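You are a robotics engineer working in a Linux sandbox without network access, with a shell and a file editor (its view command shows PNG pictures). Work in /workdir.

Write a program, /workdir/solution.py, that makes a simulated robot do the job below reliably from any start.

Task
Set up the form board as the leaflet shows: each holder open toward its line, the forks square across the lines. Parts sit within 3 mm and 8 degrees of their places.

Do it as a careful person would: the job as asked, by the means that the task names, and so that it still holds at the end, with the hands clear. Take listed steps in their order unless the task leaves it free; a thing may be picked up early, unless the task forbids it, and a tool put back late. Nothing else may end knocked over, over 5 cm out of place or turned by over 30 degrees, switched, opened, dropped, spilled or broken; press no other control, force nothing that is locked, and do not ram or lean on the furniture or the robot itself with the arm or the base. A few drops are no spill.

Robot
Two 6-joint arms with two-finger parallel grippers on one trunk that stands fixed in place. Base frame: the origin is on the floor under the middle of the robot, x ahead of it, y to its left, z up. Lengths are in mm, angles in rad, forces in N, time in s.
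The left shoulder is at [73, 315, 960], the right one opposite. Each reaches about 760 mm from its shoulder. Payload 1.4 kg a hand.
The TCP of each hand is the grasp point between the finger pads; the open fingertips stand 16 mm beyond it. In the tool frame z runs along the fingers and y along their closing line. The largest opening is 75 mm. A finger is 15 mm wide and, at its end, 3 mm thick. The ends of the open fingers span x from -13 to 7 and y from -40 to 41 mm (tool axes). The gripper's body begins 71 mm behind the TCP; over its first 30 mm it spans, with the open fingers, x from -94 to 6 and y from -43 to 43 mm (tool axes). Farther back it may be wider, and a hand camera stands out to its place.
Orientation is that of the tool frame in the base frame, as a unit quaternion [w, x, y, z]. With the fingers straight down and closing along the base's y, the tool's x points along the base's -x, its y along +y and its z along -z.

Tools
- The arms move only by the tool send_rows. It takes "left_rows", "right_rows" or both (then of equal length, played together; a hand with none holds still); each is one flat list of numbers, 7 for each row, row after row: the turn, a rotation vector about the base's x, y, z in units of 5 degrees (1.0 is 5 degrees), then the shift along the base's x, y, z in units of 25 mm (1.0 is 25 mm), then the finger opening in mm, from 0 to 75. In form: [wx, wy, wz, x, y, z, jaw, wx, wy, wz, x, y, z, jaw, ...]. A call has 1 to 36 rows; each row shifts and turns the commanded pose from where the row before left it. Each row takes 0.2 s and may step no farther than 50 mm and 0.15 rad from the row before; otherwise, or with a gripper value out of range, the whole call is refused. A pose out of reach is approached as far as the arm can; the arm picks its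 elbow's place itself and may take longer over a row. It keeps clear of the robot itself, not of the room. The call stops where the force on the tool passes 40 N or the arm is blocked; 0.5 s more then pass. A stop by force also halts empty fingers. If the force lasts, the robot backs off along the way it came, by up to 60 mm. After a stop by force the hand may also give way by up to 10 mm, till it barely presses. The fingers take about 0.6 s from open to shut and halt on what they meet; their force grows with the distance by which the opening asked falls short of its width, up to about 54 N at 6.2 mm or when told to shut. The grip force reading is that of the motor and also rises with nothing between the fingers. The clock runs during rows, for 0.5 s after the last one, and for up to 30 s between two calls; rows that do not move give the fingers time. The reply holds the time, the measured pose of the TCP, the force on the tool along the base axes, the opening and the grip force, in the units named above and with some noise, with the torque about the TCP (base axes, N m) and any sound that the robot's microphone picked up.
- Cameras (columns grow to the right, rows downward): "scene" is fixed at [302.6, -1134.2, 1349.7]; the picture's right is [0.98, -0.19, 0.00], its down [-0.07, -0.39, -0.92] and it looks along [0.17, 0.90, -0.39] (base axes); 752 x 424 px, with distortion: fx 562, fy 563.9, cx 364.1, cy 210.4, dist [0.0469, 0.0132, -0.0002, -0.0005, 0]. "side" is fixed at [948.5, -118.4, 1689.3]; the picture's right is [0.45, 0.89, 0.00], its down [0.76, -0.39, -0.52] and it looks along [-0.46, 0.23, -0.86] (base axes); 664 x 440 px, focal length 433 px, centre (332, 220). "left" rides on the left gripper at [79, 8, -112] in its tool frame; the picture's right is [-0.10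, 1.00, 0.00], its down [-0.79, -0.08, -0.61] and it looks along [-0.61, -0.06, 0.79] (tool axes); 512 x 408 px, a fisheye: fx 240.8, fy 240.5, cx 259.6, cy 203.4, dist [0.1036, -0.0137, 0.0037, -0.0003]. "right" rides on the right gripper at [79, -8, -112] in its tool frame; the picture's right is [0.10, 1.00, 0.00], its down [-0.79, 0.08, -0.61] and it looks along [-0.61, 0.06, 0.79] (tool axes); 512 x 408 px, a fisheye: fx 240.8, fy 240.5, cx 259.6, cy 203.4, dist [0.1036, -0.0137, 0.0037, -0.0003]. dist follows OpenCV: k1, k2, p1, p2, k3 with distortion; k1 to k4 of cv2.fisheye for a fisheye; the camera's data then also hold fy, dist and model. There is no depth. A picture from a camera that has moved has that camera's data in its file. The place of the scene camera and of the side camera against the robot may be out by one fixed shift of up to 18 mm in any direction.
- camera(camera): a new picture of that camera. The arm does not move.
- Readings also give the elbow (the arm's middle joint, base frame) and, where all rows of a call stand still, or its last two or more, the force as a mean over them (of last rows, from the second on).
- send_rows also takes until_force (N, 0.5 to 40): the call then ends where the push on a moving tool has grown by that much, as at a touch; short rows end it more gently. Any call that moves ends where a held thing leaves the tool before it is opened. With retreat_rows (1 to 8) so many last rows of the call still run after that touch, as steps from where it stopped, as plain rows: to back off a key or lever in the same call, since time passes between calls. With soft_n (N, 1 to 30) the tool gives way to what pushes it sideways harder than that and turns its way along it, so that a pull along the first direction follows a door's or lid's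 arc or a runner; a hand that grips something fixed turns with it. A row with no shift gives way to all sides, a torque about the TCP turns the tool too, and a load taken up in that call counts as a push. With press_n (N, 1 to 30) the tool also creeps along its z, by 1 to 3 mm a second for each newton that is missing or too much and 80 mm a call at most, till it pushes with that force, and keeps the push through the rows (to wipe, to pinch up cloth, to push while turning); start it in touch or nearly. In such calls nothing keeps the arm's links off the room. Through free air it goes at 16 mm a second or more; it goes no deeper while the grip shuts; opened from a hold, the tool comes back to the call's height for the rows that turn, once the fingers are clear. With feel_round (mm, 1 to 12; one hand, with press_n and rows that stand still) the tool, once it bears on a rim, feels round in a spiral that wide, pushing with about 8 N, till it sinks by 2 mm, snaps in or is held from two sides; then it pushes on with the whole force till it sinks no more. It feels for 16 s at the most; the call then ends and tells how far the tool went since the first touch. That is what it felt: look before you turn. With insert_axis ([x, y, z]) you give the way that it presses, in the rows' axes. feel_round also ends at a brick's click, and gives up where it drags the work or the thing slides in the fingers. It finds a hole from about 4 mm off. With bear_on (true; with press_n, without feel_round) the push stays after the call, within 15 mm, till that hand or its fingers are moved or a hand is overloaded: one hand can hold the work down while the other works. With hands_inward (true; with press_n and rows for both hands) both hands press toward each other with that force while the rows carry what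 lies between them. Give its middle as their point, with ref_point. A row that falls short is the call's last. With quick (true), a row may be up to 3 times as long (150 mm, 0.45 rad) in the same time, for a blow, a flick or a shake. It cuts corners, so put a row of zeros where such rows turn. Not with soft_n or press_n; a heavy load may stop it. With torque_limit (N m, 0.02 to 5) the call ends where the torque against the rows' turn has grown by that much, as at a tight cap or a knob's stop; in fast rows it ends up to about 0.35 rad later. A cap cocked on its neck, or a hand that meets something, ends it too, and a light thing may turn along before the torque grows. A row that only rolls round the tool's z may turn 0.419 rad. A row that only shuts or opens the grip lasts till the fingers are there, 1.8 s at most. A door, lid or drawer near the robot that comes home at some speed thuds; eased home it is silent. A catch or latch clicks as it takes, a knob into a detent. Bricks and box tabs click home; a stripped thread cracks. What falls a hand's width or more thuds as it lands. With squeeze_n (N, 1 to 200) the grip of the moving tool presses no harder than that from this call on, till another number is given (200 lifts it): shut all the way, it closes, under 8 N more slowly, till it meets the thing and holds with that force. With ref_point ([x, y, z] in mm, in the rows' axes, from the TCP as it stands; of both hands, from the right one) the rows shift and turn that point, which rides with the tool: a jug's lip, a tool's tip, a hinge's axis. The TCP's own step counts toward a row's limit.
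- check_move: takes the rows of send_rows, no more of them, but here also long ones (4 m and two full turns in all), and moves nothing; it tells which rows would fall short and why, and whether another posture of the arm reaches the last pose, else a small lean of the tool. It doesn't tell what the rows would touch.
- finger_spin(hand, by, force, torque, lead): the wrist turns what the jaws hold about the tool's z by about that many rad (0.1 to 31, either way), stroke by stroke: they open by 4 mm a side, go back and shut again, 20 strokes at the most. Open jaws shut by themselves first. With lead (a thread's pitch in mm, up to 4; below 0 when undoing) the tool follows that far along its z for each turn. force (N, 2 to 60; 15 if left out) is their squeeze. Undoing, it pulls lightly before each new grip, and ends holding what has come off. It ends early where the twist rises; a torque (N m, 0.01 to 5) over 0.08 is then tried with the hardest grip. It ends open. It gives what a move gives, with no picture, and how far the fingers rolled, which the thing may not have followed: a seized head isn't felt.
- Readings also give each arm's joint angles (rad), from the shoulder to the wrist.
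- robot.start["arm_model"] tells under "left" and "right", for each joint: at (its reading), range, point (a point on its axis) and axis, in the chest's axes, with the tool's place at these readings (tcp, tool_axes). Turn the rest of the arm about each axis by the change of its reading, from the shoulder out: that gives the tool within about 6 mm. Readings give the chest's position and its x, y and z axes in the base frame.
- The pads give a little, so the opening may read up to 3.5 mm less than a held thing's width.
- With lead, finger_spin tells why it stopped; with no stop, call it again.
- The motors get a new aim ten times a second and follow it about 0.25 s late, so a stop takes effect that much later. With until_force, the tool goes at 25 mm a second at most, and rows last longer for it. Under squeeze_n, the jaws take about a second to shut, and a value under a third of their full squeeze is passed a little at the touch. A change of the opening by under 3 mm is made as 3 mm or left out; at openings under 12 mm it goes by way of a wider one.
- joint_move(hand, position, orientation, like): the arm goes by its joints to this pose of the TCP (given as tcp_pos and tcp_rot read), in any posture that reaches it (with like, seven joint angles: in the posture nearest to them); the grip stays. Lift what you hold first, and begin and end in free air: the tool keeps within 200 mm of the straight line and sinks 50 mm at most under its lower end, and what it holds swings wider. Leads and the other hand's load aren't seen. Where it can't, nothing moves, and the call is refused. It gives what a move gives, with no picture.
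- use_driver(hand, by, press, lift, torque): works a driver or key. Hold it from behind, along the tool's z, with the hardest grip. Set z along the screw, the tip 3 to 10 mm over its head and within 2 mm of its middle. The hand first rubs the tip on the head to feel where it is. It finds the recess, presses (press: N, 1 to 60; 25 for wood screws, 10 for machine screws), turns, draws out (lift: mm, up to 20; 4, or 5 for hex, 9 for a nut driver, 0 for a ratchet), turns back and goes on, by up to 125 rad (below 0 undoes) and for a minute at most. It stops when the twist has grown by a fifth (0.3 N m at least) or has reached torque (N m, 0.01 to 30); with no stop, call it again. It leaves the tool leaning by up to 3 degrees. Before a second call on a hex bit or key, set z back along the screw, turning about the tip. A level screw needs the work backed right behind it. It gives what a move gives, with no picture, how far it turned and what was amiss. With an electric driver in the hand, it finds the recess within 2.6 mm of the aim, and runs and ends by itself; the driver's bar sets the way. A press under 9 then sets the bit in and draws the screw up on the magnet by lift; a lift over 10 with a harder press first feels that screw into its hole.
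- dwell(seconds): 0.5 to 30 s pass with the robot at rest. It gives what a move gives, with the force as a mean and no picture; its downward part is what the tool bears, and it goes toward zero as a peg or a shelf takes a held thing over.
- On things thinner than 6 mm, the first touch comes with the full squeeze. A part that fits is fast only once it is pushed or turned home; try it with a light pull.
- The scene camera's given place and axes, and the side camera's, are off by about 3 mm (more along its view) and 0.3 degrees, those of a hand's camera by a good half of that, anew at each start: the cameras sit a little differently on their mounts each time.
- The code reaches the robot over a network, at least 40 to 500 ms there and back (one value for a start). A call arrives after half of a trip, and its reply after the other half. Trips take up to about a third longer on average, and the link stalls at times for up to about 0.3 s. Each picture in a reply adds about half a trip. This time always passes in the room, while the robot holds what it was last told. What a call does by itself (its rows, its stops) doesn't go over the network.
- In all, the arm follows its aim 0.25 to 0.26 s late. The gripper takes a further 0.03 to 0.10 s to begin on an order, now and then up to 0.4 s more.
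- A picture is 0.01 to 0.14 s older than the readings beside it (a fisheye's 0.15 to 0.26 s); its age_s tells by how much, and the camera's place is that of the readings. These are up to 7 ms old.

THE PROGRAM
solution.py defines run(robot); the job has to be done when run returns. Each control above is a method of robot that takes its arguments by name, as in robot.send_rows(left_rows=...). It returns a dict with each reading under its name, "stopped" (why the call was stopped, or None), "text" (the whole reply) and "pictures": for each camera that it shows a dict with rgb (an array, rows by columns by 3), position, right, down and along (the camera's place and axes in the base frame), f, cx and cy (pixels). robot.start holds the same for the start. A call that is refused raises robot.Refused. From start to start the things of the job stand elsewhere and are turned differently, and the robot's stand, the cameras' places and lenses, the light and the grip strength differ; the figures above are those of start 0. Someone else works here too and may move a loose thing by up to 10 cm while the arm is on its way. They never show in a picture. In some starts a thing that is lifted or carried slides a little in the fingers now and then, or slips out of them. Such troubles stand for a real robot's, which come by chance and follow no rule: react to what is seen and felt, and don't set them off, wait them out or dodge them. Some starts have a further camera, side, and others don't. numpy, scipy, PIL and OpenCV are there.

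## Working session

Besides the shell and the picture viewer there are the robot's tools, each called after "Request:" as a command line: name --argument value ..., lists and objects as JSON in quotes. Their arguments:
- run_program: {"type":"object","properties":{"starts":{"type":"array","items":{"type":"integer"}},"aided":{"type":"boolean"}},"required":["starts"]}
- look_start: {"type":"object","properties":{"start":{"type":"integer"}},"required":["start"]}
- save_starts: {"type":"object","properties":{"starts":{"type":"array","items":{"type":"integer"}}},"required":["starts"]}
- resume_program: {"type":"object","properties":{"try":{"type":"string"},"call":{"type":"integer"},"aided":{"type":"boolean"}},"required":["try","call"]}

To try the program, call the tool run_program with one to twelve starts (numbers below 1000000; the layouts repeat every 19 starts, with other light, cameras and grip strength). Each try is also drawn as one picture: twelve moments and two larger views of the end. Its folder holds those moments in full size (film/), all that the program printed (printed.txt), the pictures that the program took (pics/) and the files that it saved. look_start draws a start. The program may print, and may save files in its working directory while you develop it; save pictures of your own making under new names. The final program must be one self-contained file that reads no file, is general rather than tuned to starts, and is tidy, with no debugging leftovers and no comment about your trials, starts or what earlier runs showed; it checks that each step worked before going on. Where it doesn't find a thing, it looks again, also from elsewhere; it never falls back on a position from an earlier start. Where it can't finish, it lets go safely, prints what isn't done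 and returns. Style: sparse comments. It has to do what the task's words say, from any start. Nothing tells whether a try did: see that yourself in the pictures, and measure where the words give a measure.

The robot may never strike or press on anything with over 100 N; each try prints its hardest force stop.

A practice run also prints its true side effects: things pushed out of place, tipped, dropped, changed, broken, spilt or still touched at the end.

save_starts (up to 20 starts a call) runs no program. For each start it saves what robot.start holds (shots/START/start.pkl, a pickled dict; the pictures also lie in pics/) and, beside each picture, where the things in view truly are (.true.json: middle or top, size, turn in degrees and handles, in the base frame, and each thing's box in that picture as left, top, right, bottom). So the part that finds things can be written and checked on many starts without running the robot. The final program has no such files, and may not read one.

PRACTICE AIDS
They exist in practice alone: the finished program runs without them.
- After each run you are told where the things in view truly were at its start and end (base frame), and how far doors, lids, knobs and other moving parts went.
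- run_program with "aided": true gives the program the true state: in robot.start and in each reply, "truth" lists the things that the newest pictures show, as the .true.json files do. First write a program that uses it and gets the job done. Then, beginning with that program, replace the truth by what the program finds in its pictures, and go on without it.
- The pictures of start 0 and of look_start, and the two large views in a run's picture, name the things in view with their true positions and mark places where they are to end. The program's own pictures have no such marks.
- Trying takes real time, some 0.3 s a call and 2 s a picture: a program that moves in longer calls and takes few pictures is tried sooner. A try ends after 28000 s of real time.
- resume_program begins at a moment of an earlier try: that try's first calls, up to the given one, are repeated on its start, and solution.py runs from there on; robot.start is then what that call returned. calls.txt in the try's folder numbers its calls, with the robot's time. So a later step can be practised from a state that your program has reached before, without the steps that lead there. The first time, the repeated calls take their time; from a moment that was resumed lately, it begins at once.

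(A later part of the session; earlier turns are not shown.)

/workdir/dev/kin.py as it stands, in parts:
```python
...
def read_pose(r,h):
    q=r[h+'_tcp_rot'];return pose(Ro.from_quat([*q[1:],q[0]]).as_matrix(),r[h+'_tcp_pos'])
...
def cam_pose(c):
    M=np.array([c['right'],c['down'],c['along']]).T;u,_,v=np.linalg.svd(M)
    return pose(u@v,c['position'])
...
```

Request:
run_program --starts '[1,2,3,7]' --aided true

```text
start 1: the program ran to its end; ended at 419 s after 136 calls; force stops 0; side effects: none; picture: runs/007_start1/film.png
truly, at the start (base frame, mm): clip nest middle [386.0, 362.0, 762.0], turned -42.0 degrees; clip nest middle [467.0, 330.0, 762.0], turned -110.0 degrees; guide post middle [233.0, 186.0, 776.0], turned 87.0 degrees; guide post middle [707.0, 108.0, 776.0], turned -157.0 degrees; guide post middle [617.0, 113.0, 776.0], turned -49.0 degrees; guide post middle [614.0, 166.0, 776.0], turned 83.0 degrees; routing fork middle [435.0, 262.0, 783.0], turned -90.0 degrees; routing fork middle [435.0, 208.0, 783.0], turned -90.0 degrees; routing fork middle [485.0, 262.0, 783.0], turned -90.0 degrees; routing fork middle [485.0, 208.0, 783.0], turned -90.0 degrees; routing fork middle [535.0, 262.0, 783.0], turned -90.0 degrees; connector holder middle [257.0, -538.0, 762.0], turned -3.0 degrees; connector holder middle [244.0, -375.0, 762.0], turned 107.0 degrees; connector holder middle [583.0, -301.0, 763.0], turned 126.0 degrees; connector holder middle [340.0, -489.0, 758.0], turned 107.0 degrees
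truly, at the end (base frame, mm): clip nest middle [386.0, 362.0, 762.0], turned -42.0 degrees; clip nest middle [467.0, 330.0, 762.0], turned -110.0 degrees; guide post middle [233.0, 186.0, 776.0], turned 87.0 degrees; guide post middle [707.0, 108.0, 776.0], turned -157.0 degrees; guide post middle [617.0, 113.0, 776.0], turned -49.0 degrees; guide post middle [614.0, 166.0, 776.0], turned 83.0 degrees; routing fork middle [435.0, 262.0, 783.0], turned -90.0 degrees; routing fork middle [435.0, 208.0, 783.0], turned -90.0 degrees; routing fork middle [485.0, 262.0, 783.0], turned -90.0 degrees; routing fork middle [485.0, 208.0, 783.0], turned -90.0 degrees; routing fork middle [535.0, 262.0, 783.0], turned -90.0 degrees; connector holder middle [257.0, -538.0, 762.0], turned -3.0 degrees; connector holder middle [244.0, -375.0, 762.0], turned 107.0 degrees; connector holder middle [583.0, -301.0, 763.0], turned 126.0 degrees; connector holder middle [340.0, -489.0, 758.0], turned 107.0 degrees
Fri Dec 25 12:29:32 2026 Fri Dec 25 12:35:28 2026

start 2: the program ran to its end; ended at 377 s after 135 calls; force stops 0; side effects: none; picture: runs/007_start2/film.png
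truly, at the start (base frame, mm): clip nest middle [353.0, 472.0, 762.0], turned 175.0 degrees; clip nest middle [556.0, 443.0, 762.0], turned 14.0 degrees; guide post middle [506.0, 273.0, 760.0], turned -172.0 degrees; guide post middle [476.0, 443.0, 777.0], turned -26.0 degrees; guide post middle [600.0, 273.0, 760.0], turned -90.0 degrees; guide post middle [280.0, 149.0, 776.0], turned 86.0 degrees; routing fork middle [485.0, 362.0, 783.0], turned -90.0 degrees; routing fork middle [485.0, 308.0, 783.0], turned -90.0 degrees; routing fork middle [535.0, 362.0, 783.0], turned -90.0 degrees; routing fork middle [535.0, 308.0, 783.0], turned -96.0 degrees; routing fork middle [585.0, 362.0, 783.0], turned -90.0 degrees; connector holder middle [446.0, -455.0, 762.0], turned 104.0 degrees; connector holder middle [279.0, -246.0, 758.0], turned 58.0 degrees; connector holder middle [630.0, -314.0, 758.0], turned -96.0 degrees; connector holder middle [287.0, -360.0, 762.0], turned 123.0 degrees
truly, at the end (base frame, mm): clip nest middle [353.0, 472.0, 762.0], turned 175.0 degrees; clip nest middle [556.0, 443.0, 762.0], turned 14.0 degrees; guide post middle [506.0, 273.0, 760.0], turned -172.0 degrees; guide post middle [476.0, 443.0, 777.0], turned -26.0 degrees; guide post middle [600.0, 273.0, 760.0], turned -90.0 degrees; guide post middle [280.0, 149.0, 776.0], turned 86.0 degrees; routing fork middle [485.0, 362.0, 783.0], turned -90.0 degrees; routing fork middle [485.0, 308.0, 783.0], turned -90.0 degrees; routing fork middle [535.0, 362.0, 783.0], turned -90.0 degrees; routing fork middle [535.0, 308.0, 783.0], turned -96.0 degrees; routing fork middle [585.0, 362.0, 783.0], turned -90.0 degrees; connector holder middle [446.0, -455.0, 762.0], turned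 104.0 degrees; connector holder middle [279.0, -246.0, 758.0], turned 58.0 degrees; connector holder middle [630.0, -314.0, 758.0], turned -96.0 degrees; connector holder middle [287.0, -360.0, 762.0], turned 123.0 degrees
Fri Dec 25 12:29:29 2026 Fri Dec 25 12:35:02 2026

start 3: the program ran to its end; ended at 404 s after 132 calls; force stops 0; side effects: none; picture: runs/007_start3/film.png
truly, at the start (base frame, mm): clip nest middle [714.0, 158.0, 762.0], turned 51.0 degrees; clip nest middle [744.0, 338.0, 762.0], turned -105.0 degrees; guide post middle [279.0, 144.0, 776.0], turned 62.0 degrees; guide post middle [351.0, 450.0, 777.0], turned 137.0 degrees; guide post middle [670.0, 231.0, 776.0], turned -15.0 degrees; guide post middle [443.0, 223.0, 760.0], turned -23.0 degrees; routing fork middle [485.0, 312.0, 783.0], turned -90.0 degrees; routing fork middle [485.0, 258.0, 783.0], turned -90.0 degrees; routing fork middle [535.0, 312.0, 783.0], turned -90.0 degrees; routing fork middle [535.0, 258.0, 783.0], turned -90.0 degrees; routing fork middle [585.0, 312.0, 783.0], turned -90.0 degrees; connector holder middle [477.0, -307.0, 758.0], turned -1.0 degrees; connector holder middle [302.0, -312.0, 758.0], turned -172.0 degrees; connector holder middle [289.0, -447.0, 762.0], turned 60.0 degrees; connector holder middle [377.0, -491.0, 762.0], turned -26.0 degrees
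truly, at the end (base frame, mm): clip nest middle [714.0, 158.0, 762.0], turned 51.0 degrees; clip nest middle [744.0, 338.0, 762.0], turned -105.0 degrees; guide post middle [279.0, 144.0, 776.0], turned 62.0 degrees; guide post middle [351.0, 450.0, 777.0], turned 137.0 degrees; guide post middle [670.0, 231.0, 776.0], turned -15.0 degrees; guide post middle [443.0, 223.0, 760.0], turned -23.0 degrees; routing fork middle [485.0, 312.0, 783.0], turned -90.0 degrees; routing fork middle [485.0, 258.0, 783.0], turned -90.0 degrees; routing fork middle [535.0, 312.0, 783.0], turned -90.0 degrees; routing fork middle [535.0, 258.0, 783.0], turned -90.0 degrees; routing fork middle [585.0, 312.0, 783.0], turned -90.0 degrees; connector holder middle [477.0, -307.0, 758.0], turned -1.0 degrees; connector holder middle [302.0, -312.0, 758.0], turned -172.0 degrees; connector holder middle [289.0, -447.0, 762.0], turned 60.0 degrees; connector holder middle [377.0, -491.0, 762.0], turned -26.0 degrees
Fri Dec 25 12:29:29 2026 Fri Dec 25 12:35:17 2026

start 7: the program ran to its end; ended at 435 s after 136 calls; force stops 0; side effects: none; picture: runs/007_start7/film.png
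truly, at the start (base frame, mm): clip nest middle [278.0, 274.0, 762.0], turned 99.0 degrees; clip nest middle [412.0, 159.0, 762.0], turned -125.0 degrees; guide post middle [549.0, 362.0, 777.0], turned -169.0 degrees; guide post middle [532.0, 305.0, 776.0], turned 106.0 degrees; guide post middle [296.0, 124.0, 776.0], turned -132.0 degrees; guide post middle [628.0, 119.0, 776.0], turned 146.0 degrees; routing fork middle [485.0, 262.0, 783.0], turned -90.0 degrees; routing fork middle [485.0, 208.0, 783.0], turned -90.0 degrees; routing fork middle [535.0, 262.0, 783.0], turned -90.0 degrees; routing fork middle [535.0, 208.0, 783.0], turned -90.0 degrees; routing fork middle [585.0, 262.0, 783.0], turned -90.0 degrees; connector holder middle [260.0, -359.0, 758.0], turned 127.0 degrees; connector holder middle [546.0, -527.0, 762.0], turned -60.0 degrees; connector holder middle [277.0, -234.0, 758.0], turned -30.0 degrees; connector holder middle [653.0, -316.0, 758.0], turned 105.0 degrees
truly, at the end (base frame, mm): clip nest middle [278.0, 274.0, 762.0], turned 99.0 degrees; clip nest middle [412.0, 159.0, 762.0], turned -125.0 degrees; guide post middle [549.0, 362.0, 777.0], turned -169.0 degrees; guide post middle [532.0, 305.0, 776.0], turned 106.0 degrees; guide post middle [296.0, 124.0, 776.0], turned -132.0 degrees; guide post middle [628.0, 119.0, 776.0], turned 146.0 degrees; routing fork middle [485.0, 262.0, 783.0], turned -90.0 degrees; routing fork middle [485.0, 208.0, 783.0], turned -90.0 degrees; routing fork middle [535.0, 262.0, 783.0], turned -90.0 degrees; routing fork middle [535.0, 208.0, 783.0], turned -90.0 degrees; routing fork middle [585.0, 262.0, 783.0], turned -90.0 degrees; connector holder middle [260.0, -359.0, 758.0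], turned 127.0 degrees; connector holder middle [546.0, -527.0, 762.0], turned -60.0 degrees; connector holder middle [277.0, -234.0, 758.0], turned -30.0 degrees; connector holder middle [653.0, -316.0, 758.0], turned 105.0 degrees
Fri Dec 25 12:29:31 2026 Fri Dec 25 12:35:40 2026
```

```bash
mkdir -p /workdir/src; cd /workdir/src; cat > 10_base.py <<'E'
"""Sets up the form board: holders, clip nests, guide posts and forks, in the leaflet's order.

All places are in the board's frame (origin in the middle of its top, x away from the robot,
y to the left). Every hand picture is registered on the board's drawing, which also calibrates
the arms. Parts are found by fitting their models to the pictures.
"""
import itertools

import cv2
import numpy as np
from scipy import ndimage
from scipy.optimize import least_squares
from scipy.spatial import ConvexHull, cKDTree
from scipy.spatial.transform import Rotation

PI = np.pi
UP = np.array([0.0, 0.0, 1.0])
rad = np.radians


# ---------------------------------------------------------------- poses

def unit(v):
    v = np.asarray(v, float)
    return v / np.maximum(np.linalg.norm(v, axis=-1, keepdims=True), 1e-12)


def norm(v):
    return np.linalg.norm(v, axis=-1)


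def rot(v):
    v = np.asarray(v, float)
    if v.ndim == 1:
        return cv2.Rodrigues(v)[0]
    return Rotation.from_rotvec(v.reshape(-1, 3)).as_matrix().reshape(v.shape + (3,))


def rotvec(R):
    return Rotation.from_matrix(R).as_rotvec()


def pose(R=np.eye(3), p=(0, 0, 0)):
    R, p = np.asarray(R, float), np.asarray(p, float)
    T = np.zeros(np.broadcast_shapes(R.shape[:-2], p.shape[:-1]) + (4, 4))
    T[..., :3, :3], T[..., :3, 3], T[..., 3, 3] = R, p, 1
    return T


def shift(p):
    return pose(p=p)


def turn(v):
    return pose(rot(v))


def twist(x):
    return pose(rot(x[:3]), x[3:6])


def untwist(T):
    return np.r_[rotvec(T[:3, :3]), T[:3, 3]]


def inv(T):
    R = np.swapaxes(T[..., :3, :3], -1, -2)
    return pose(R, -(R @ T[..., :3, 3:])[..., 0])


def carry(T, P):
    P = np.asarray(P, float)
    if T.ndim == 2:
        return P @ T[:3, :3].T + T[:3, 3]
    if P.ndim == 1:
        return T[..., :3, :3] @ P + T[..., :3, 3]
    return P @ np.swapaxes(T[..., :3, :3], -1, -2) + T[..., None, :3, 3]


def angle(a, b):
    return np.arccos(np.clip((unit(a) * unit(b)).sum(-1), -1, 1))


def align(a, b):
    """The shortest turn that takes direction a to direction b."""
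    axis = np.cross(a, b)
    if norm(axis) < 1e-9:
        axis = np.cross(a, [0.6, 0.8, 0.013])
    return rot(unit(axis) * angle(a, b))


def blend(A, B, t):
    return pose(rot(rotvec(B[:3, :3] @ A[:3, :3].T) * t) @ A[:3, :3], A[:3, 3] * (1 - t) + B[:3, 3] * t)


# ---------------------------------------------------------------- arm kinematics (base frame)

SIDE = {"left": 1, "right": -1}
Q_LOW = np.array([-2.583, -1.536, 0.035, -1.536, 0.035, -2.059])
Q_HIGH = np.array([3.019, 2.059, 3.054, 1.536, 3.107, 2.059])
Q_SQUARE = np.array([0, 0, PI / 2, PI / 2, PI / 2, 0])
JOINT_AT = np.array([[0, 0, 0], [20, 0, 0], [20, 0, 264], [265, 0, 324], [265, 0, 250], [265, 0, 250.0]])
FINGERS_DOWN = np.diag([-1.0, 1, -1])
UPPER_ARM, FOREARM, FOREARM_BEND = 264.0, np.hypot(245, 60), np.arctan2(60, 245)
WRIST_LINK, WRIST_IN_TOOL = 74.0, np.array([-44, 0, -166.3])


def forward(side, q):
    """Tool pose, joint points and joint axes, from the arm's root."""
    q = np.asarray(q, float)
    axes = np.array([[0, 0, -side], [0, 1, 0], [0, 1, 0], [0, 1, 0], [side, 0, 0], [0, 0, side]], float)
    T = np.broadcast_to(np.eye(4), q.shape[:-1] + (4, 4))
    points, directions = [], []
    for i in range(6):
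        points.append(carry(T, JOINT_AT[i]))
        directions.append(T[..., :3, :3] @ axes[i])
        R = rot((q[..., i, None] - Q_SQUARE[i]) * axes[i])
        T = T @ pose(R, JOINT_AT[i] - R @ JOINT_AT[i])
    tool = T @ pose(FINGERS_DOWN, JOINT_AT[5] - FINGERS_DOWN @ WRIST_IN_TOOL)
    return tool, np.stack(points, -2), np.stack(directions, -2)


def inverse(side, T):
    """Joint angles for tool poses given from the arm's root; NaN where out of reach."""
    W = carry(T, WRIST_IN_TOOL)
    yaw = np.arctan2(W[..., 1], W[..., 0])
    M = rot(-yaw[..., None] * UP) @ T[..., :3, :3] @ FINGERS_DOWN
    pitch = np.arctan2(M[..., 0, 2], M[..., 2, 2])
    lean = -np.arcsin(np.clip(M[..., 1, 2], -1, 1))
    roll = np.arctan2(M[..., 1, 0], M[..., 1, 1])
    x = np.hypot(W[..., 0], W[..., 1]) - JOINT_AT[1, 0] + WRIST_LINK * np.sin(pitch)
    z = W[..., 2] + WRIST_LINK * np.cos(pitch)
    c = (x * x + z * z - UPPER_ARM ** 2 - FOREARM ** 2) / (2 * UPPER_ARM * FOREARM)
    bend = np.arccos(np.where(np.abs(c) <= 1, c, np.nan))
    q2 = np.arctan2(x, z) - np.arctan2(FOREARM * np.sin(bend), UPPER_ARM + FOREARM * np.cos(bend))
    q3 = bend + FOREARM_BEND
    return np.stack([-side * yaw, q2, q3, pitch + PI - q2 - q3, PI / 2 + side * lean, side * roll], -1)


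def joint_room(q):
    """How far the joints are from their ends and the elbow from straight."""
    room = np.minimum(q - Q_LOW, Q_HIGH - q).min(-1)
    return np.nan_to_num(np.minimum(room, (q[..., 2] - FOREARM_BEND - 0.1) / 2), nan=-1.0)


# ---------------------------------------------------------------- convex models

class Solid:
    def __init__(self, vertices, tag="body"):
        self.tag = tag
        self.vertices = np.asarray(vertices, float)
        hull = ConvexHull(self.vertices)
        _, first, face = np.unique(np.round(hull.equations, 4) + 0.0, axis=0, return_index=True, return_inverse=True)
        face = face.ravel()
        self.normals, self.offsets = hull.equations[first, :3], hull.equations[first, 3]
        self.triangles = self.vertices[hull.simplices]
        self.edges = []
        for i, (corners, beside) in enumerate(zip(hull.simplices, hull.neighbors)):
            for k, j in enumerate(beside):
                if i < j and face[i] != face[j]:
                    a, b = self.vertices[np.delete(corners, k)]
                    self.edges.append((a, b, self.normals[face[i]], self.normals[face[j]]))

    def distance(self, P):
        return (P @ self.normals.T + self.offsets).max(-1)

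    def hit(self, origin, rays):
        """Distance along each ray to the solid (inf if it misses) and the face met."""
        slope = rays @ self.normals.T
        with np.errstate(divide="ignore", invalid="ignore"):
            t = -(origin @ self.normals.T + self.offsets) / slope
        enter = np.where(slope < 0, t, -np.inf)
        near = enter.max(-1)
        far = np.where(slope >= 0, t, np.inf).min(-1)
        return np.where((near < far) & (near > 0), near, np.inf), enter.argmax(-1)

    def moved(self, T):
        return Solid(carry(T, self.vertices), self.tag)


def box(x0, x1, y0, y1, z0, z1, tag="body"):
    return Solid(list(itertools.product((x0, x1), (y0, y1), (z0, z1))), tag)


def lathe(profile, at=(0, 0), tag="body", sides=20):
    a = np.arange(sides) * 2 * PI / sides
    grow = 2 / (1 + np.cos(PI / sides))
    return Solid([(at[0] + grow * r * np.cos(t), at[1] + grow * r * np.sin(t), z) for r, z in profile for t in a], tag)


def rod(a, b, radius, tag="body", sides=6):
    a, b = np.asarray(a, float), np.asarray(b, float)
    return lathe([(radius, 0), (radius, norm(b - a))], tag=tag, sides=sides).moved(pose(align(UP, b - a), a))


def distance(solids, P):
    return np.min([s.distance(P) for s in solids], axis=0)


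def depth(solids, origin, rays):
    return np.min([s.hit(origin, rays)[0] for s in solids], axis=0)


def surface_points(solids, step):
    """Points spread over the outside of the solids, corners and edges first."""
    found = [s.vertices for s in solids]
    for s in solids:
        found += [np.linspace(a, b, int(norm(b - a) / step) + 2) for a, b, _, _ in s.edges]
    for s in solids:
        for a, b, c in s.triangles:
            n = int(2 * max(norm(b - a), norm(c - a), norm(c - b)) / step) + 1
            i, j = np.triu_indices(n + 1)
            found.append(a + np.outer(i, b - a) / n + np.outer(j - i, c - a) / n)
    P = np.vstack(found)
    P = P[distance(solids, P) > -0.3]
    tree, free, keep = cKDTree(P), np.ones(len(P), bool), []
    for i in range(len(P)):
        if free[i]:
            keep.append(i)
            free[tree.query_ball_point(P[i], 0.7 * step)] = False
    return P[keep]

E
cat > 20_station.py <<'E'

# ---------------------------------------------------------------- the board's drawing and the station

HOLDER_PLACES = {"red": (0, 200, -90), "blue": (118, 70, 180), "yellow": (-90, -202, 90), "green": (80, -200, 135)}
NEST_PLACES = [(0, 22, 0), (-90, -148, 0)]
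POST_PLACES = [(25, 94, 0), (-27, -12, 0), (-55, -61, 0), (29, -108, 0)]
FORK_PLACES = [(0, 140, 0), (66, 70, 90), (0, -75, 0), (35, -155, 45), (-90, -105, 0)]
SPARE_HOLES = [(80, 150), (85, -10), (100, -70), (-75, 35)]
FORK_RACK_HOLES = [(x, y) for x in range(-125, 126, 50) for y in (308, 362)]
HOLDER_RACK_HOLES = [(x, y) for x in (86, 22, -42, -106) for y in (-306, -334)]
PIN_PITCH, PIN_LENGTH, TABLE = 28.0, 14.0, -20.0


def place_pose(place):
    return pose(rot(UP * rad(place[2])), (place[0], place[1], 0))


HOLDER_HOLES = [tuple(carry(place_pose(p), (s * PIN_PITCH / 2, 0, 0))[:2])
                for p in HOLDER_PLACES.values() for s in (-1, 1)]
BOARD_HOLES = HOLDER_HOLES + [p[:2] for p in NEST_PLACES + POST_PLACES + FORK_PLACES] + SPARE_HOLES
HOLE_MARKS = np.array([(*h, -2.2) for h in BOARD_HOLES] + [(*h, 0) for h in FORK_RACK_HOLES + HOLDER_RACK_HOLES])

BOARD = box(-150, 150, -240, 240, TABLE, 0, "board")
STATION = [BOARD,
           box(-146, 146, 287, 383, TABLE, 0, "rack"), box(-146, 146, 275, 395, TABLE, TABLE + 3, "rack"),
           box(-140, 120, -354, -286, TABLE, 0, "rack"), box(-140, 120, -366, -274, TABLE, TABLE + 3, "rack")]
BENCH = box(-195, 450, -900, 640, TABLE - 30, TABLE, "bench")


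def drawn_lines():
    """The printed strokes as (points, width)."""
    def frame(place, corners):
        return carry(place_pose(place), [(x, y, 0) for x, y in corners])[:, :2]

    def ring(place, r):
        return frame(place, [(r * np.cos(a), r * np.sin(a)) for a in np.linspace(0, 2 * PI, 17)])

    lines = [([(0, 177), (0, 36)], 6), ([(0, 8), (0, -120), (63.7, -183.7)], 6), ([(0, 70), (95, 70)], 3.5),
             ([(0, -35), (-55, -35), (-90, -70), (-90, -134)], 3.5), ([(-90, -162), (-90, -179)], 3.5),
             ([(143, 233), (-143, 233), (-143, -233), (143, -233), (143, 233)], 0.6),
             ([(-85, 227), (-137, 227), (-137, 83), (-85, 83), (-85, 227)], 0.5)]
    lines += [(frame(p, [(24, 20), (-25, 20), (-25, -20), (24, -20)]), 2) for p in HOLDER_PLACES.values()]
    lines += [(frame(p, [(15.5, 8.5), (-15.5, 8.5), (-15.5, -8.5), (15.5, -8.5), (15.5, 8.5)]), 0.8)
              for p in FORK_PLACES]
    return lines + [(ring(p, 11.9), 1.5) for p in POST_PLACES] + [(ring(p, 13.7), 0.8) for p in NEST_PLACES]


def line_marks():
    """Points on the strokes, clear of holes and crossings, with their directions and widths."""
    marks = []
    for k, (points, width) in enumerate(drawn_lines()):
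        for a, b in zip(np.array(points[:-1], float), np.array(points[1:], float)):
            n = max(int(norm(b - a) / (4 if width > 1 else 7)), 1)
            ends = 0.5 if n < 3 else 1
            marks += [(*(a + (b - a) * t), *unit(b - a), width, k) for t in np.linspace(ends / n, 1 - ends / n, max(n - 1, 1))]
    M = np.array(marks)
    gap = norm(M[:, None, :2] - M[None, :, :2]) - M[None, :, 4] / 2
    keep = (np.where(M[:, None, 5] != M[None, :, 5], gap, 99).min(1) > 3.5)
    keep &= norm(M[:, None, :2] - HOLE_MARKS[None, :, :2]).min(1) > 9.5
    M, zero = M[keep], np.zeros((keep.sum(), 1))
    return np.hstack([M[:, :2], zero]), np.hstack([M[:, 2:4], zero]), M[:, 4]


LINE_POINTS, LINE_ALONG, LINE_WIDTH = line_marks()


# ---------------------------------------------------------------- the hand (tool frame)

def finger(sign):
    """One finger with its pad at y = 0, as two convex pieces."""
    tip = [(x, y, 15.5) for x in (6.5, -3) for y in (0, 3)]
    neck = [(6.5, 0.5, -7), (6.5, 6, -7), (-19, 0.5, -7), (-19, 4, -7)]
    root = [(6.5, 2.5, -64), (6.5, 24, -64), (6.5, 24, -48), (-82, 2.5, -64), (-90, 24, -64),
            (-60, 2, -46), (-90, 24, -59)]
    return [Solid(np.array(v) * (1, sign, 1), "finger") for v in (tip + neck, neck + root)]


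FINGER = {1: finger(1), -1: finger(-1)}
HAND_BODY = [box(-94, 6, -43, 43, -92, -70, "hand"), box(-88, -70, -12, 12, -112, -92, "hand"),
             lathe([(30, -195), (30, -92)], (-44, 0), "hand", 12)]
SLIDE = {s: box(-8, 6.5, -34, 24, -72, -62, "hand").moved(turn((0, 0, 0)) @ pose(np.diag([1.0, s, 1]))) for s in (1, -1)}


def hand_depth(origin, rays, jaw):
    """Distance along rays (tool frame) to the hand."""
    d = depth(HAND_BODY, origin, rays)
    for s in (1, -1):
        d = np.minimum(d, depth(FINGER[s] + [SLIDE[s]], origin - (0, s * jaw / 2, 0), rays))
    return d

E
cat > 30_view.py <<'E'

# ---------------------------------------------------------------- pictures

def sample(image, uv):
    uv = np.asarray(uv, np.float32)
    flat = uv.reshape(-1, 2)
    if not len(flat):
        return np.zeros(uv.shape[:-1] + image.shape[2:], image.dtype)
    grid = np.resize(flat, (-(-len(flat) // 1024), 1024, 2))
    out = cv2.remap(image, grid, None, cv2.INTER_LINEAR, borderMode=cv2.BORDER_REPLICATE)
    return out.reshape((-1,) + image.shape[2:])[:len(flat)].reshape(uv.shape[:-1] + image.shape[2:])


def peak(score, steps):
    """Place and height of each row's maximum, between the samples."""
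    k = np.clip(score.argmax(1), 1, len(steps) - 2)
    rows = np.arange(len(score))
    a, b, c = score[rows, k - 1], score[rows, k], score[rows, k + 1]
    between = np.clip(0.5 * (a - c) / np.minimum(a - 2 * b + c, -1e-9), -1, 1)
    inner = (b >= a) & (b >= c)
    return steps[k] + between * (steps[1] - steps[0]), np.where(inner, b, -np.inf), k


class Lens:
    def __init__(self, picture):
        self.focal = np.array([picture["f"], picture.get("fy", picture["f"])])
        self.centre = np.array([picture["cx"], picture["cy"]])
        self.k = np.asarray(picture["dist"], float)
        self.size = np.array(picture["rgb"].shape[1::-1])
        self.grid = self.rays(np.stack(np.meshgrid(*map(np.arange, self.size)), -1))

    def stretch(self, t):
        t2 = t * t
        return 1 + t2 * (self.k[0] + t2 * (self.k[1] + t2 * (self.k[2] + t2 * self.k[3])))

    def project(self, X):
        r = np.hypot(X[..., 0], X[..., 1]) + 1e-9
        t = np.minimum(np.arctan2(r, X[..., 2]), 1.6)
        return X[..., :2] * (t * self.stretch(t) / r)[..., None] * self.focal + self.centre

    def rays(self, uv):
        xy = (np.asarray(uv, float) - self.centre) / self.focal
        t = d = norm(xy) + 1e-12
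        for _ in range(8):
            t = d / self.stretch(t)
        return np.concatenate([xy * (np.sin(t) / d)[..., None], np.cos(t)[..., None]], -1)

    def inside(self, uv, border=3):
        return (((uv >= border) & (uv <= self.size - 1 - border)).all(-1)
                & (norm((uv - self.centre) / self.focal) < 1.16 - border / self.focal[0]))


class View:
    """A hand picture. T is the camera's pose, mount its pose in the tool frame."""

    def __init__(self, picture, lens, mount, T, jaw):
        self.rgb = cv2.GaussianBlur(picture["rgb"].astype(np.float32), (0, 0), 0.6)
        self.lens, self.mount, self.T, self.jaw = lens, mount, T, jaw
        self.gray = self.rgb.mean(2)
        rays = lens.grid[::2, ::2] @ mount[:3, :3].T
        coarse = np.minimum(hand_depth(mount[:3, 3], rays, jaw), 1e4).astype(np.float32)
        self.hand = cv2.erode(np.repeat(np.repeat(coarse, 2, 0), 2, 1), np.ones((5, 5)))[:lens.size[1], :lens.size[0]]
        self.spots = self.dark_spots()
        self.marks = 0

    @property
    def tool(self):
        return self.T @ inv(self.mount)

    def project(self, P, T=None):
        return self.lens.project(carry(inv(self.T if T is None else T), P))

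    def rays(self, uv):
        return self.lens.rays(uv) @ self.T[:3, :3].T

    def hand_at(self, uv):
        at = np.clip(np.rint(uv).astype(int), 0, self.lens.size - 1)
        return self.hand[at[..., 1], at[..., 0]]

    def unhidden(self, P, things=(), T=None):
        """Which points are in the picture and hidden neither by the hand nor by the things."""
        T = self.T if T is None else T
        uv, offset = self.project(P, T), P - T[:3, 3]
        reach, rays = norm(offset), unit(offset)
        seen = self.lens.inside(uv) & (self.hand_at(uv) > reach)
        for model, at in things:
            to = carry(at, model.middle) - T[:3, 3]
            near = seen & (norm(np.cross(rays, to)) < model.radius + 1)
            if near.any():
                seen[near] = depth(model.solids, carry(inv(at), T[:3, 3]), rays[near] @ at[:3, :3]) > reach[near] - 1
        return seen

    def dark_spots(self):
        """Middles of the round dark spots on a light ground."""
        ground = cv2.morphologyEx(self.gray, cv2.MORPH_CLOSE, cv2.getStructuringElement(cv2.MORPH_ELLIPSE, (27, 27)))
        dark = (ground - self.gray) / (ground + 1) * (ground > 0.45 * np.percentile(ground, 90))
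        self.dark = dark * (self.hand > 1e3)
        labels, _ = ndimage.label(dark > 0.45)
        spots = [(-99.0, -99.0)]
        for i, where in enumerate(ndimage.find_objects(labels)):
            m = labels[where] == i + 1
            if 3 <= m.sum() <= 400 and max(m.shape) < 3 * min(m.shape) and m.mean() > 0.5:
                y, x = ndimage.center_of_mass(m * (dark[where] - 0.4))
                spots.append((x + where[1].start, y + where[0].start))
        return np.array(spots)

    def match_marks(self, T, reach, things):
        """Pairs board marks with the picture: points, image normals, targets along them, and spreads."""
        holes = HOLE_MARKS[self.unhidden(HOLE_MARKS, things, T)]
        gap, k = cKDTree(self.spots).query(self.project(holes, T))
        holes, spots = holes[gap < reach + 0.5], self.spots[k[gap < reach + 0.5]]
        found = [(holes, np.tile(n, (len(holes), 1)), spots @ n, 0.2 + 45 / norm(holes - T[:3, 3])) for n in np.eye(2)]

        seen = self.unhidden(LINE_POINTS, things, T)
        P, along, width = LINE_POINTS[seen], LINE_ALONG[seen], LINE_WIDTH[seen]
        uv = self.project(P, T)
        tangent = unit(self.project(P + along, T) - uv)
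        n = tangent[:, ::-1] * (1, -1)
        wide = width * np.abs(((self.project(P + np.cross(along, UP), T) - uv) * n).sum(1))
        steps = np.arange(-reach - 0.5, reach + 0.6, 0.5)
        light = np.log(self.rgb.min(2) + 8)

        def profile(aside):
            at = uv[:, None] + (steps + aside[:, None])[..., None] * n[:, None]
            return np.mean([sample(light, at + s * tangent[:, None]) for s in (-1.5, 0, 1.5)], 0)

        core = np.maximum(wide / 2 - 1, 0.3)
        a, b = profile(-wide / 2 - 2), profile(wide / 2 + 2)
        ridge = (a + b - profile(-core) - profile(core)) / 2
        offset, height, k = peak(ridge - 0.6 * np.abs(a - b), steps)
        paper = np.minimum(a, b)[np.arange(len(k)), k] > np.log(0.45 * np.percentile(self.gray, 97))
        good = paper & (height > 0.04 + 0.07 * np.minimum(wide, 3)) & (wide > 0.25) & (wide < 16)
        found.append((P[good], n[good], ((uv * n).sum(1) + offset)[good], np.where(width[good] > 1, 0.45, 0.7)))
        return [np.concatenate(x) for x in zip(*found)]

    def register(self, spread, reaches, things=()):
        """Fits the camera's pose to the board's marks; spread (rad, mm) is that of the present pose."""
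        start, T = self.T, self.T
        prior = np.diag(np.repeat(1 / np.asarray(spread, float) ** 2, 3))
        for reach in reaches:
            P, n, target, sigma = self.match_marks(T, reach, things)
            for _ in range(4):
                miss = target - (self.project(P, T) * n).sum(1)
                J = np.stack([((self.project(P, T @ twist(d * 1e-4)) - self.project(P, T)) * n).sum(1) * 1e4
                              for d in np.eye(6)], 1)
                w = 1 / sigma ** 2 / (1 + (miss / (0.3 * reach)) ** 2) ** 2
                information = J.T @ (J * w[:, None])
                T = T @ twist(np.linalg.solve(information + prior, J.T @ (w * miss) - prior @ untwist(inv(start) @ T)))
        self.T, self.information = T, information
        self.marks = float(np.exp(-miss ** 2).sum())
        self.expected = 2 * self.unhidden(HOLE_MARKS, things).sum() + self.unhidden(LINE_POINTS, things).sum()
        self.miss = miss

E
cat > ../build.py <<'E'
import glob,sys
src=''.join(open(f).read() for f in sorted(glob.glob('/workdir/src/*.py')))
open('/workdir/dev/sol.py','w').write(src)
if len(sys.argv)>1:
    open('/workdir/solution.py','w').write(src+''.join('\n'+open(f).read() for f in sys.argv[1:] if f!='final'))
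E
cd ..; python3 build.py; cd dev; cat > cal1.py <<'E'
from sol import *
import kin,board,pickle,time,sys
np.set_printoptions(precision=2,suppress=True,linewidth=170)
out=[]
for s in (1,2,3,7):
    L=pickle.load(open(f'../runs/007_start{s}/log.pkl','rb'));E={};lens={}
    for i,e in enumerate(L):
        h=e['h'];c=e['cam'];Tc=kin.cam_pose(c);Tt=kin.read_pose(e['r'],h);Tb=shift(-e['B'])@Tc
        if h not in lens: lens[h]=Lens(c)
        if h not in E: E[h]=inv(Tb)@board.pnp(c,Tb,board.HOLES3)[1]
        t=time.time();v=View(c,lens[h],inv(Tt)@Tc,Tb@E[h],e['r'][h+'_gripper_width']);t1=time.time()
        v.register((.05,10),(10,6,4,2,2))
        if v.marks<0.4*v.expected: v.T=board.pnp(c,Tb,board.HOLES3)[1];v.register((.05,10),(4,2,2))
        if i%6==0 or v.marks<0.5*v.expected: print(s,i,h,int(v.marks),v.expected,'%.2f %.2f %.2f'%(np.median(abs(v.miss)),t1-t,time.time()-t1),v.tool[:3,3]+e['B']-Tt[:3,3],np.degrees(rotvec(Tt[:3,:3].T@v.tool[:3,:3])))
        out.append(dict(s=s,h=h,T=v.T,info=v.information,Tc=Tc,Tt=Tt,B=e['B'],q0=e['q0'],qc=e['qc'],marks=v.marks,exp=v.expected,i=i))
pickle.dump(out,open('cal.pkl','wb'))
E
time python3 cal1.py
```

```text
1 0 left 142 454 0.11 0.11 0.69 [ 1.13  1.37 -3.86] [0.69 1.35 4.2 ]
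1 2 left 255 516 0.07 0.10 0.62 [-0.75  1.71 -7.46] [-1.61  0.37  4.64]
1 6 left 265 590 0.10 0.10 0.08 [-0.22  0.09 -3.48] [-0.91  1.29  4.41]
1 7 left 200 411 0.12 0.10 0.62 [ 0.94  4.39 -6.24] [-1.51  0.85  5.08]
1 11 left 271 585 0.10 0.10 0.08 [ 0.12 -0.11 -5.18] [1.23 1.12 4.63]
1 12 left 247 486 0.07 0.10 0.07 [ 4.28  5.27 -6.14] [-0.81  1.56  4.9 ]
1 13 left 236 487 0.08 0.10 0.07 [ 0.52  1.46 -5.31] [1.35 1.21 4.24]
1 17 left 182 555 0.07 0.09 0.62 [ 1.09  1.9  -4.43] [0.54 1.35 4.34]
1 18 left 235 289 0.09 0.10 0.06 [-1.2   1.09 -1.81] [-1.14 -0.68  4.53]
1 19 left 233 490 0.07 0.10 0.07 [ 2.09  3.5  -4.07] [-0.2   1.58  4.43]
1 23 left 232 519 0.07 0.10 0.61 [ 0.99  5.79 -8.03] [-1.68 -0.71  4.63]
1 24 left 197 496 0.08 0.10 0.59 [-0.11 -1.57 -5.45] [1.22 1.25 4.01]
1 25 left 256 599 0.10 0.09 0.07 [ 4.02  1.47 -4.28] [1.42 0.55 5.6 ]
1 26 left 159 579 0.11 0.10 0.59 [ 0.47 -2.07 -2.75] [1.07 0.93 4.2 ]
1 28 left 118 313 0.10 0.10 0.60 [ 1.18 -1.14 -3.  ] [0.24 1.42 4.47]
1 30 right 297 384 0.10 0.10 0.07 [-2.17  2.78  2.08] [ 2.65  0.7  -0.63]
1 36 right 394 521 0.12 0.10 0.07 [-0.9   3.1   1.87] [-0.37 -2.51 -1.65]
1 42 right 237 443 0.09 0.10 0.07 [-5.2  -0.97  6.2 ] [ 1.97  0.92 -1.48]
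1 45 right 256 575 0.08 0.10 0.08 [-2.49 -1.55  1.54] [ 2.16 -0.11 -1.99]
1 48 right 297 403 0.15 0.10 0.66 [ 1.88  7.71 -3.  ] [-2.08 -2.36  0.56]
1 54 right 283 448 0.10 0.09 0.07 [-3.66  0.96  4.18] [ 1.97  0.85 -2.08]
2 0 left 285 518 0.09 0.09 0.08 [-1.48  1.4  -1.16] [ 0.83  0.81 -0.4 ]
2 1 left 240 590 0.07 0.10 0.08 [-3.46 -0.15  1.05] [ 0.95 -0.77 -0.25]
2 3 left 273 599 0.10 0.09 0.08 [-0.75 -0.4   1.69] [ 1.42 -0.07 -0.4 ]
2 6 left 260 349 0.12 0.09 0.08 [ 0.3   4.7  -1.34] [-0.34  0.86 -0.41]
2 8 left 262 565 0.07 0.10 0.08 [-2.94 -0.53  1.41] [ 1.12 -0.59 -0.3 ]
2 11 left 274 563 0.11 0.10 0.08 [-4.11  0.72  0.41] [-0.11 -1.35 -0.41]
2 12 left 323 491 0.12 0.10 0.08 [0.8  0.55 1.71] [ 1.28  0.68 -0.37]
2 14 left 260 540 0.05 0.10 0.08 [-4.73  1.17  0.46] [ 0.03 -1.25 -0.27]
2 18 left 267 353 0.12 0.10 0.08 [-2.28  3.27 -3.19] [ 0.8  -0.95 -0.5 ]
2 24 left 321 408 0.09 0.10 0.08 [0.75 0.52 1.19] [ 0.48  1.08 -0.44]
2 30 right 299 498 0.10 0.11 0.08 [ 1.7  -4.09 -4.15] [ 1.21 -1.3  -1.3 ]
2 32 right 84 188 0.05 0.10 0.07 [ 6.04 23.08 -3.84] [-1.6   1.5  -0.89]
2 36 right 329 547 0.10 0.10 0.08 [-0.24 -2.09 -1.05] [-0.75  1.21 -0.62]
2 42 right 328 496 0.08 0.09 0.08 [ 0.98 -5.28 -1.52] [ 0.85  1.22 -0.53]
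2 44 right 109 251 0.08 0.10 0.07 [ 4.28 16.03 -3.17] [-0.4   1.88 -0.54]
2 48 right 317 511 0.09 0.10 0.08 [-1.86  0.02 -3.45] [ 1.37 -0.09 -0.44]
2 54 right 297 386 0.12 0.09 0.67 [ 3.37 -5.12 -4.62] [-1.63  0.68 -0.43]
3 0 left 322 591 0.10 0.10 0.08 [-2.62  3.51  2.11] [-0.87  0.18  0.41]
3 2 left 273 623 0.08 0.10 0.09 [-1.38  1.48  1.73] [-0.77  0.47  0.69]
3 4 left 233 550 0.07 0.10 0.09 [-1.99  3.49  1.87] [-0.89  0.07  0.42]
3 6 left 420 644 0.08 0.10 0.09 [-0.77  0.62  1.84] [-0.57 -0.44  0.9 ]
3 12 left 406 484 0.09 0.09 0.08 [-0.5  -1.36  2.6 ] [-0.29  0.57  0.75]
3 18 left 366 515 0.08 0.09 0.08 [-3.93  0.79  0.95] [-0.48 -0.45  0.85]
3 24 left 254 467 0.08 0.10 0.08 [-3.25  1.28  1.48] [-0.51  0.29  0.77]
3 25 left 265 536 0.08 0.10 0.08 [-2.05  1.6   2.11] [-0.77  0.35  0.68]
3 30 right 424 518 0.10 0.10 0.08 [-4.44  6.54 -1.99] [-1.93 -3.49 -3.12]
3 36 right 281 345 0.09 0.10 0.70 [0.93 1.83 2.8 ] [ 3.45 -1.33 -1.81]
3 42 right 300 392 0.11 0.10 0.08 [-3.29  8.88 -0.03] [-3.27 -2.63 -2.23]
3 48 right 311 543 0.07 0.10 0.69 [ 1.24 -1.78  3.37] [ 3.33  0.37 -3.23]
3 54 right 229 252 0.09 0.10 0.07 [-6.41  3.08 -1.05] [-1.11 -2.8  -3.83]
7 0 left 194 383 0.11 0.09 0.08 [11.76  6.94 -9.84] [3.57 1.26 3.28]
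7 1 left 132 310 0.15 0.09 0.66 [-4.18 -1.2  -4.57] [-3.35 -0.24  2.27]
7 2 left 157 372 0.12 0.09 0.67 [14.6  12.91 -4.12] [0.17 3.58 5.43]
7 3 left 115 328 0.07 0.09 0.66 [-2.42  3.09 -9.88] [-3.98 -0.52  3.21]
7 4 left 115 439 0.11 0.09 0.74 [ 5.66  5.81 -4.34] [1.65 2.43 2.06]
7 5 left 128 299 0.13 0.09 0.07 [10.03  6.36 -2.86] [2.2  2.31 5.41]
7 6 left 203 328 0.09 0.09 0.07 [ 11.02   8.22 -10.44] [3.38 1.44 3.17]
7 9 left 181 634 0.10 0.10 0.68 [ 1.05 10.51 -5.57] [-3.06  1.97  3.45]
7 10 left 187 427 0.09 0.09 0.08 [11.36  8.03 -5.01] [3.08 2.11 3.26]
7 11 left 201 515 0.08 0.10 0.70 [ 0.42  9.65 -5.77] [-2.27  2.62  4.74]
7 12 left 133 326 0.11 0.09 0.72 [5.89 8.1  1.74] [-1.    3.16  3.43]
7 15 left 241 582 0.08 0.09 0.08 [ 7.98  3.04 -9.47] [3.34 0.24 2.14]
7 16 left 196 492 0.09 0.09 0.71 [ 6.04 11.1  -2.92] [-0.4   3.39  4.57]
7 18 left 180 504 0.07 0.09 0.65 [  0.92   3.03 -12.35] [-2.65  1.7   2.12]
7 20 left 171 445 0.11 0.09 0.66 [ 4.32  7.93 -3.15] [0.13 3.28 5.25]
7 21 left 220 443 0.08 0.09 0.64 [-4.47  5.17 -4.08] [-3.23  1.36  2.74]
7 22 left 174 367 0.12 0.09 0.66 [12.86  9.32 -9.8 ] [2.38 3.35 3.42]
7 24 left 279 556 0.13 0.09 0.08 [ 9.05  5.59 -4.13] [3.67 0.57 4.25]
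7 25 left 164 486 0.14 0.10 0.77 [ 8.72  6.17 -6.6 ] [2.6  2.47 4.05]
7 26 left 182 391 0.09 0.09 0.65 [14.07  9.91 -2.83] [1.28 3.12 5.57]
7 27 left 104 400 0.10 0.09 0.62 [ 6.62  2.41 -1.6 ] [3.51 0.87 3.2 ]
7 28 left 218 635 0.09 0.09 0.68 [ 0.63 11.01 -5.71] [-3.19  2.07  3.06]
7 30 right 301 593 0.08 0.09 0.08 [ 0.46 -2.16 -0.41] [-0.33  0.05  0.88]
7 36 right 193 283 0.07 0.09 0.07 [ 1.26 -4.93 -3.5 ] [0.27 0.76 0.42]
7 39 right 213 433 0.09 0.10 0.08 [-0.72  0.6  -0.72] [-0.44  0.01  0.4 ]
7 42 right 209 322 0.12 0.09 0.07 [-1.15 -0.38 -2.01] [ 0.36 -0.43 -0.08]
7 48 right 277 392 0.13 0.10 0.08 [ 0.06  0.24 -0.83] [ 0.39 -0.63  0.27]
7 51 right 242 490 0.07 0.10 0.08 [-0.41  0.08 -0.34] [-0.54  0.04  0.57]
7 54 right 233 548 0.09 0.10 0.08 [-0.71 -0.87 -0.66] [0.04 0.35 0.25]
7 55 right 182 572 0.10 0.10 0.70 [ 0.81  0.79 -0.51] [-0.11 -0.46  0.16]
real	1m27.427s
user	1m26.800s
sys	0m0.704s
```

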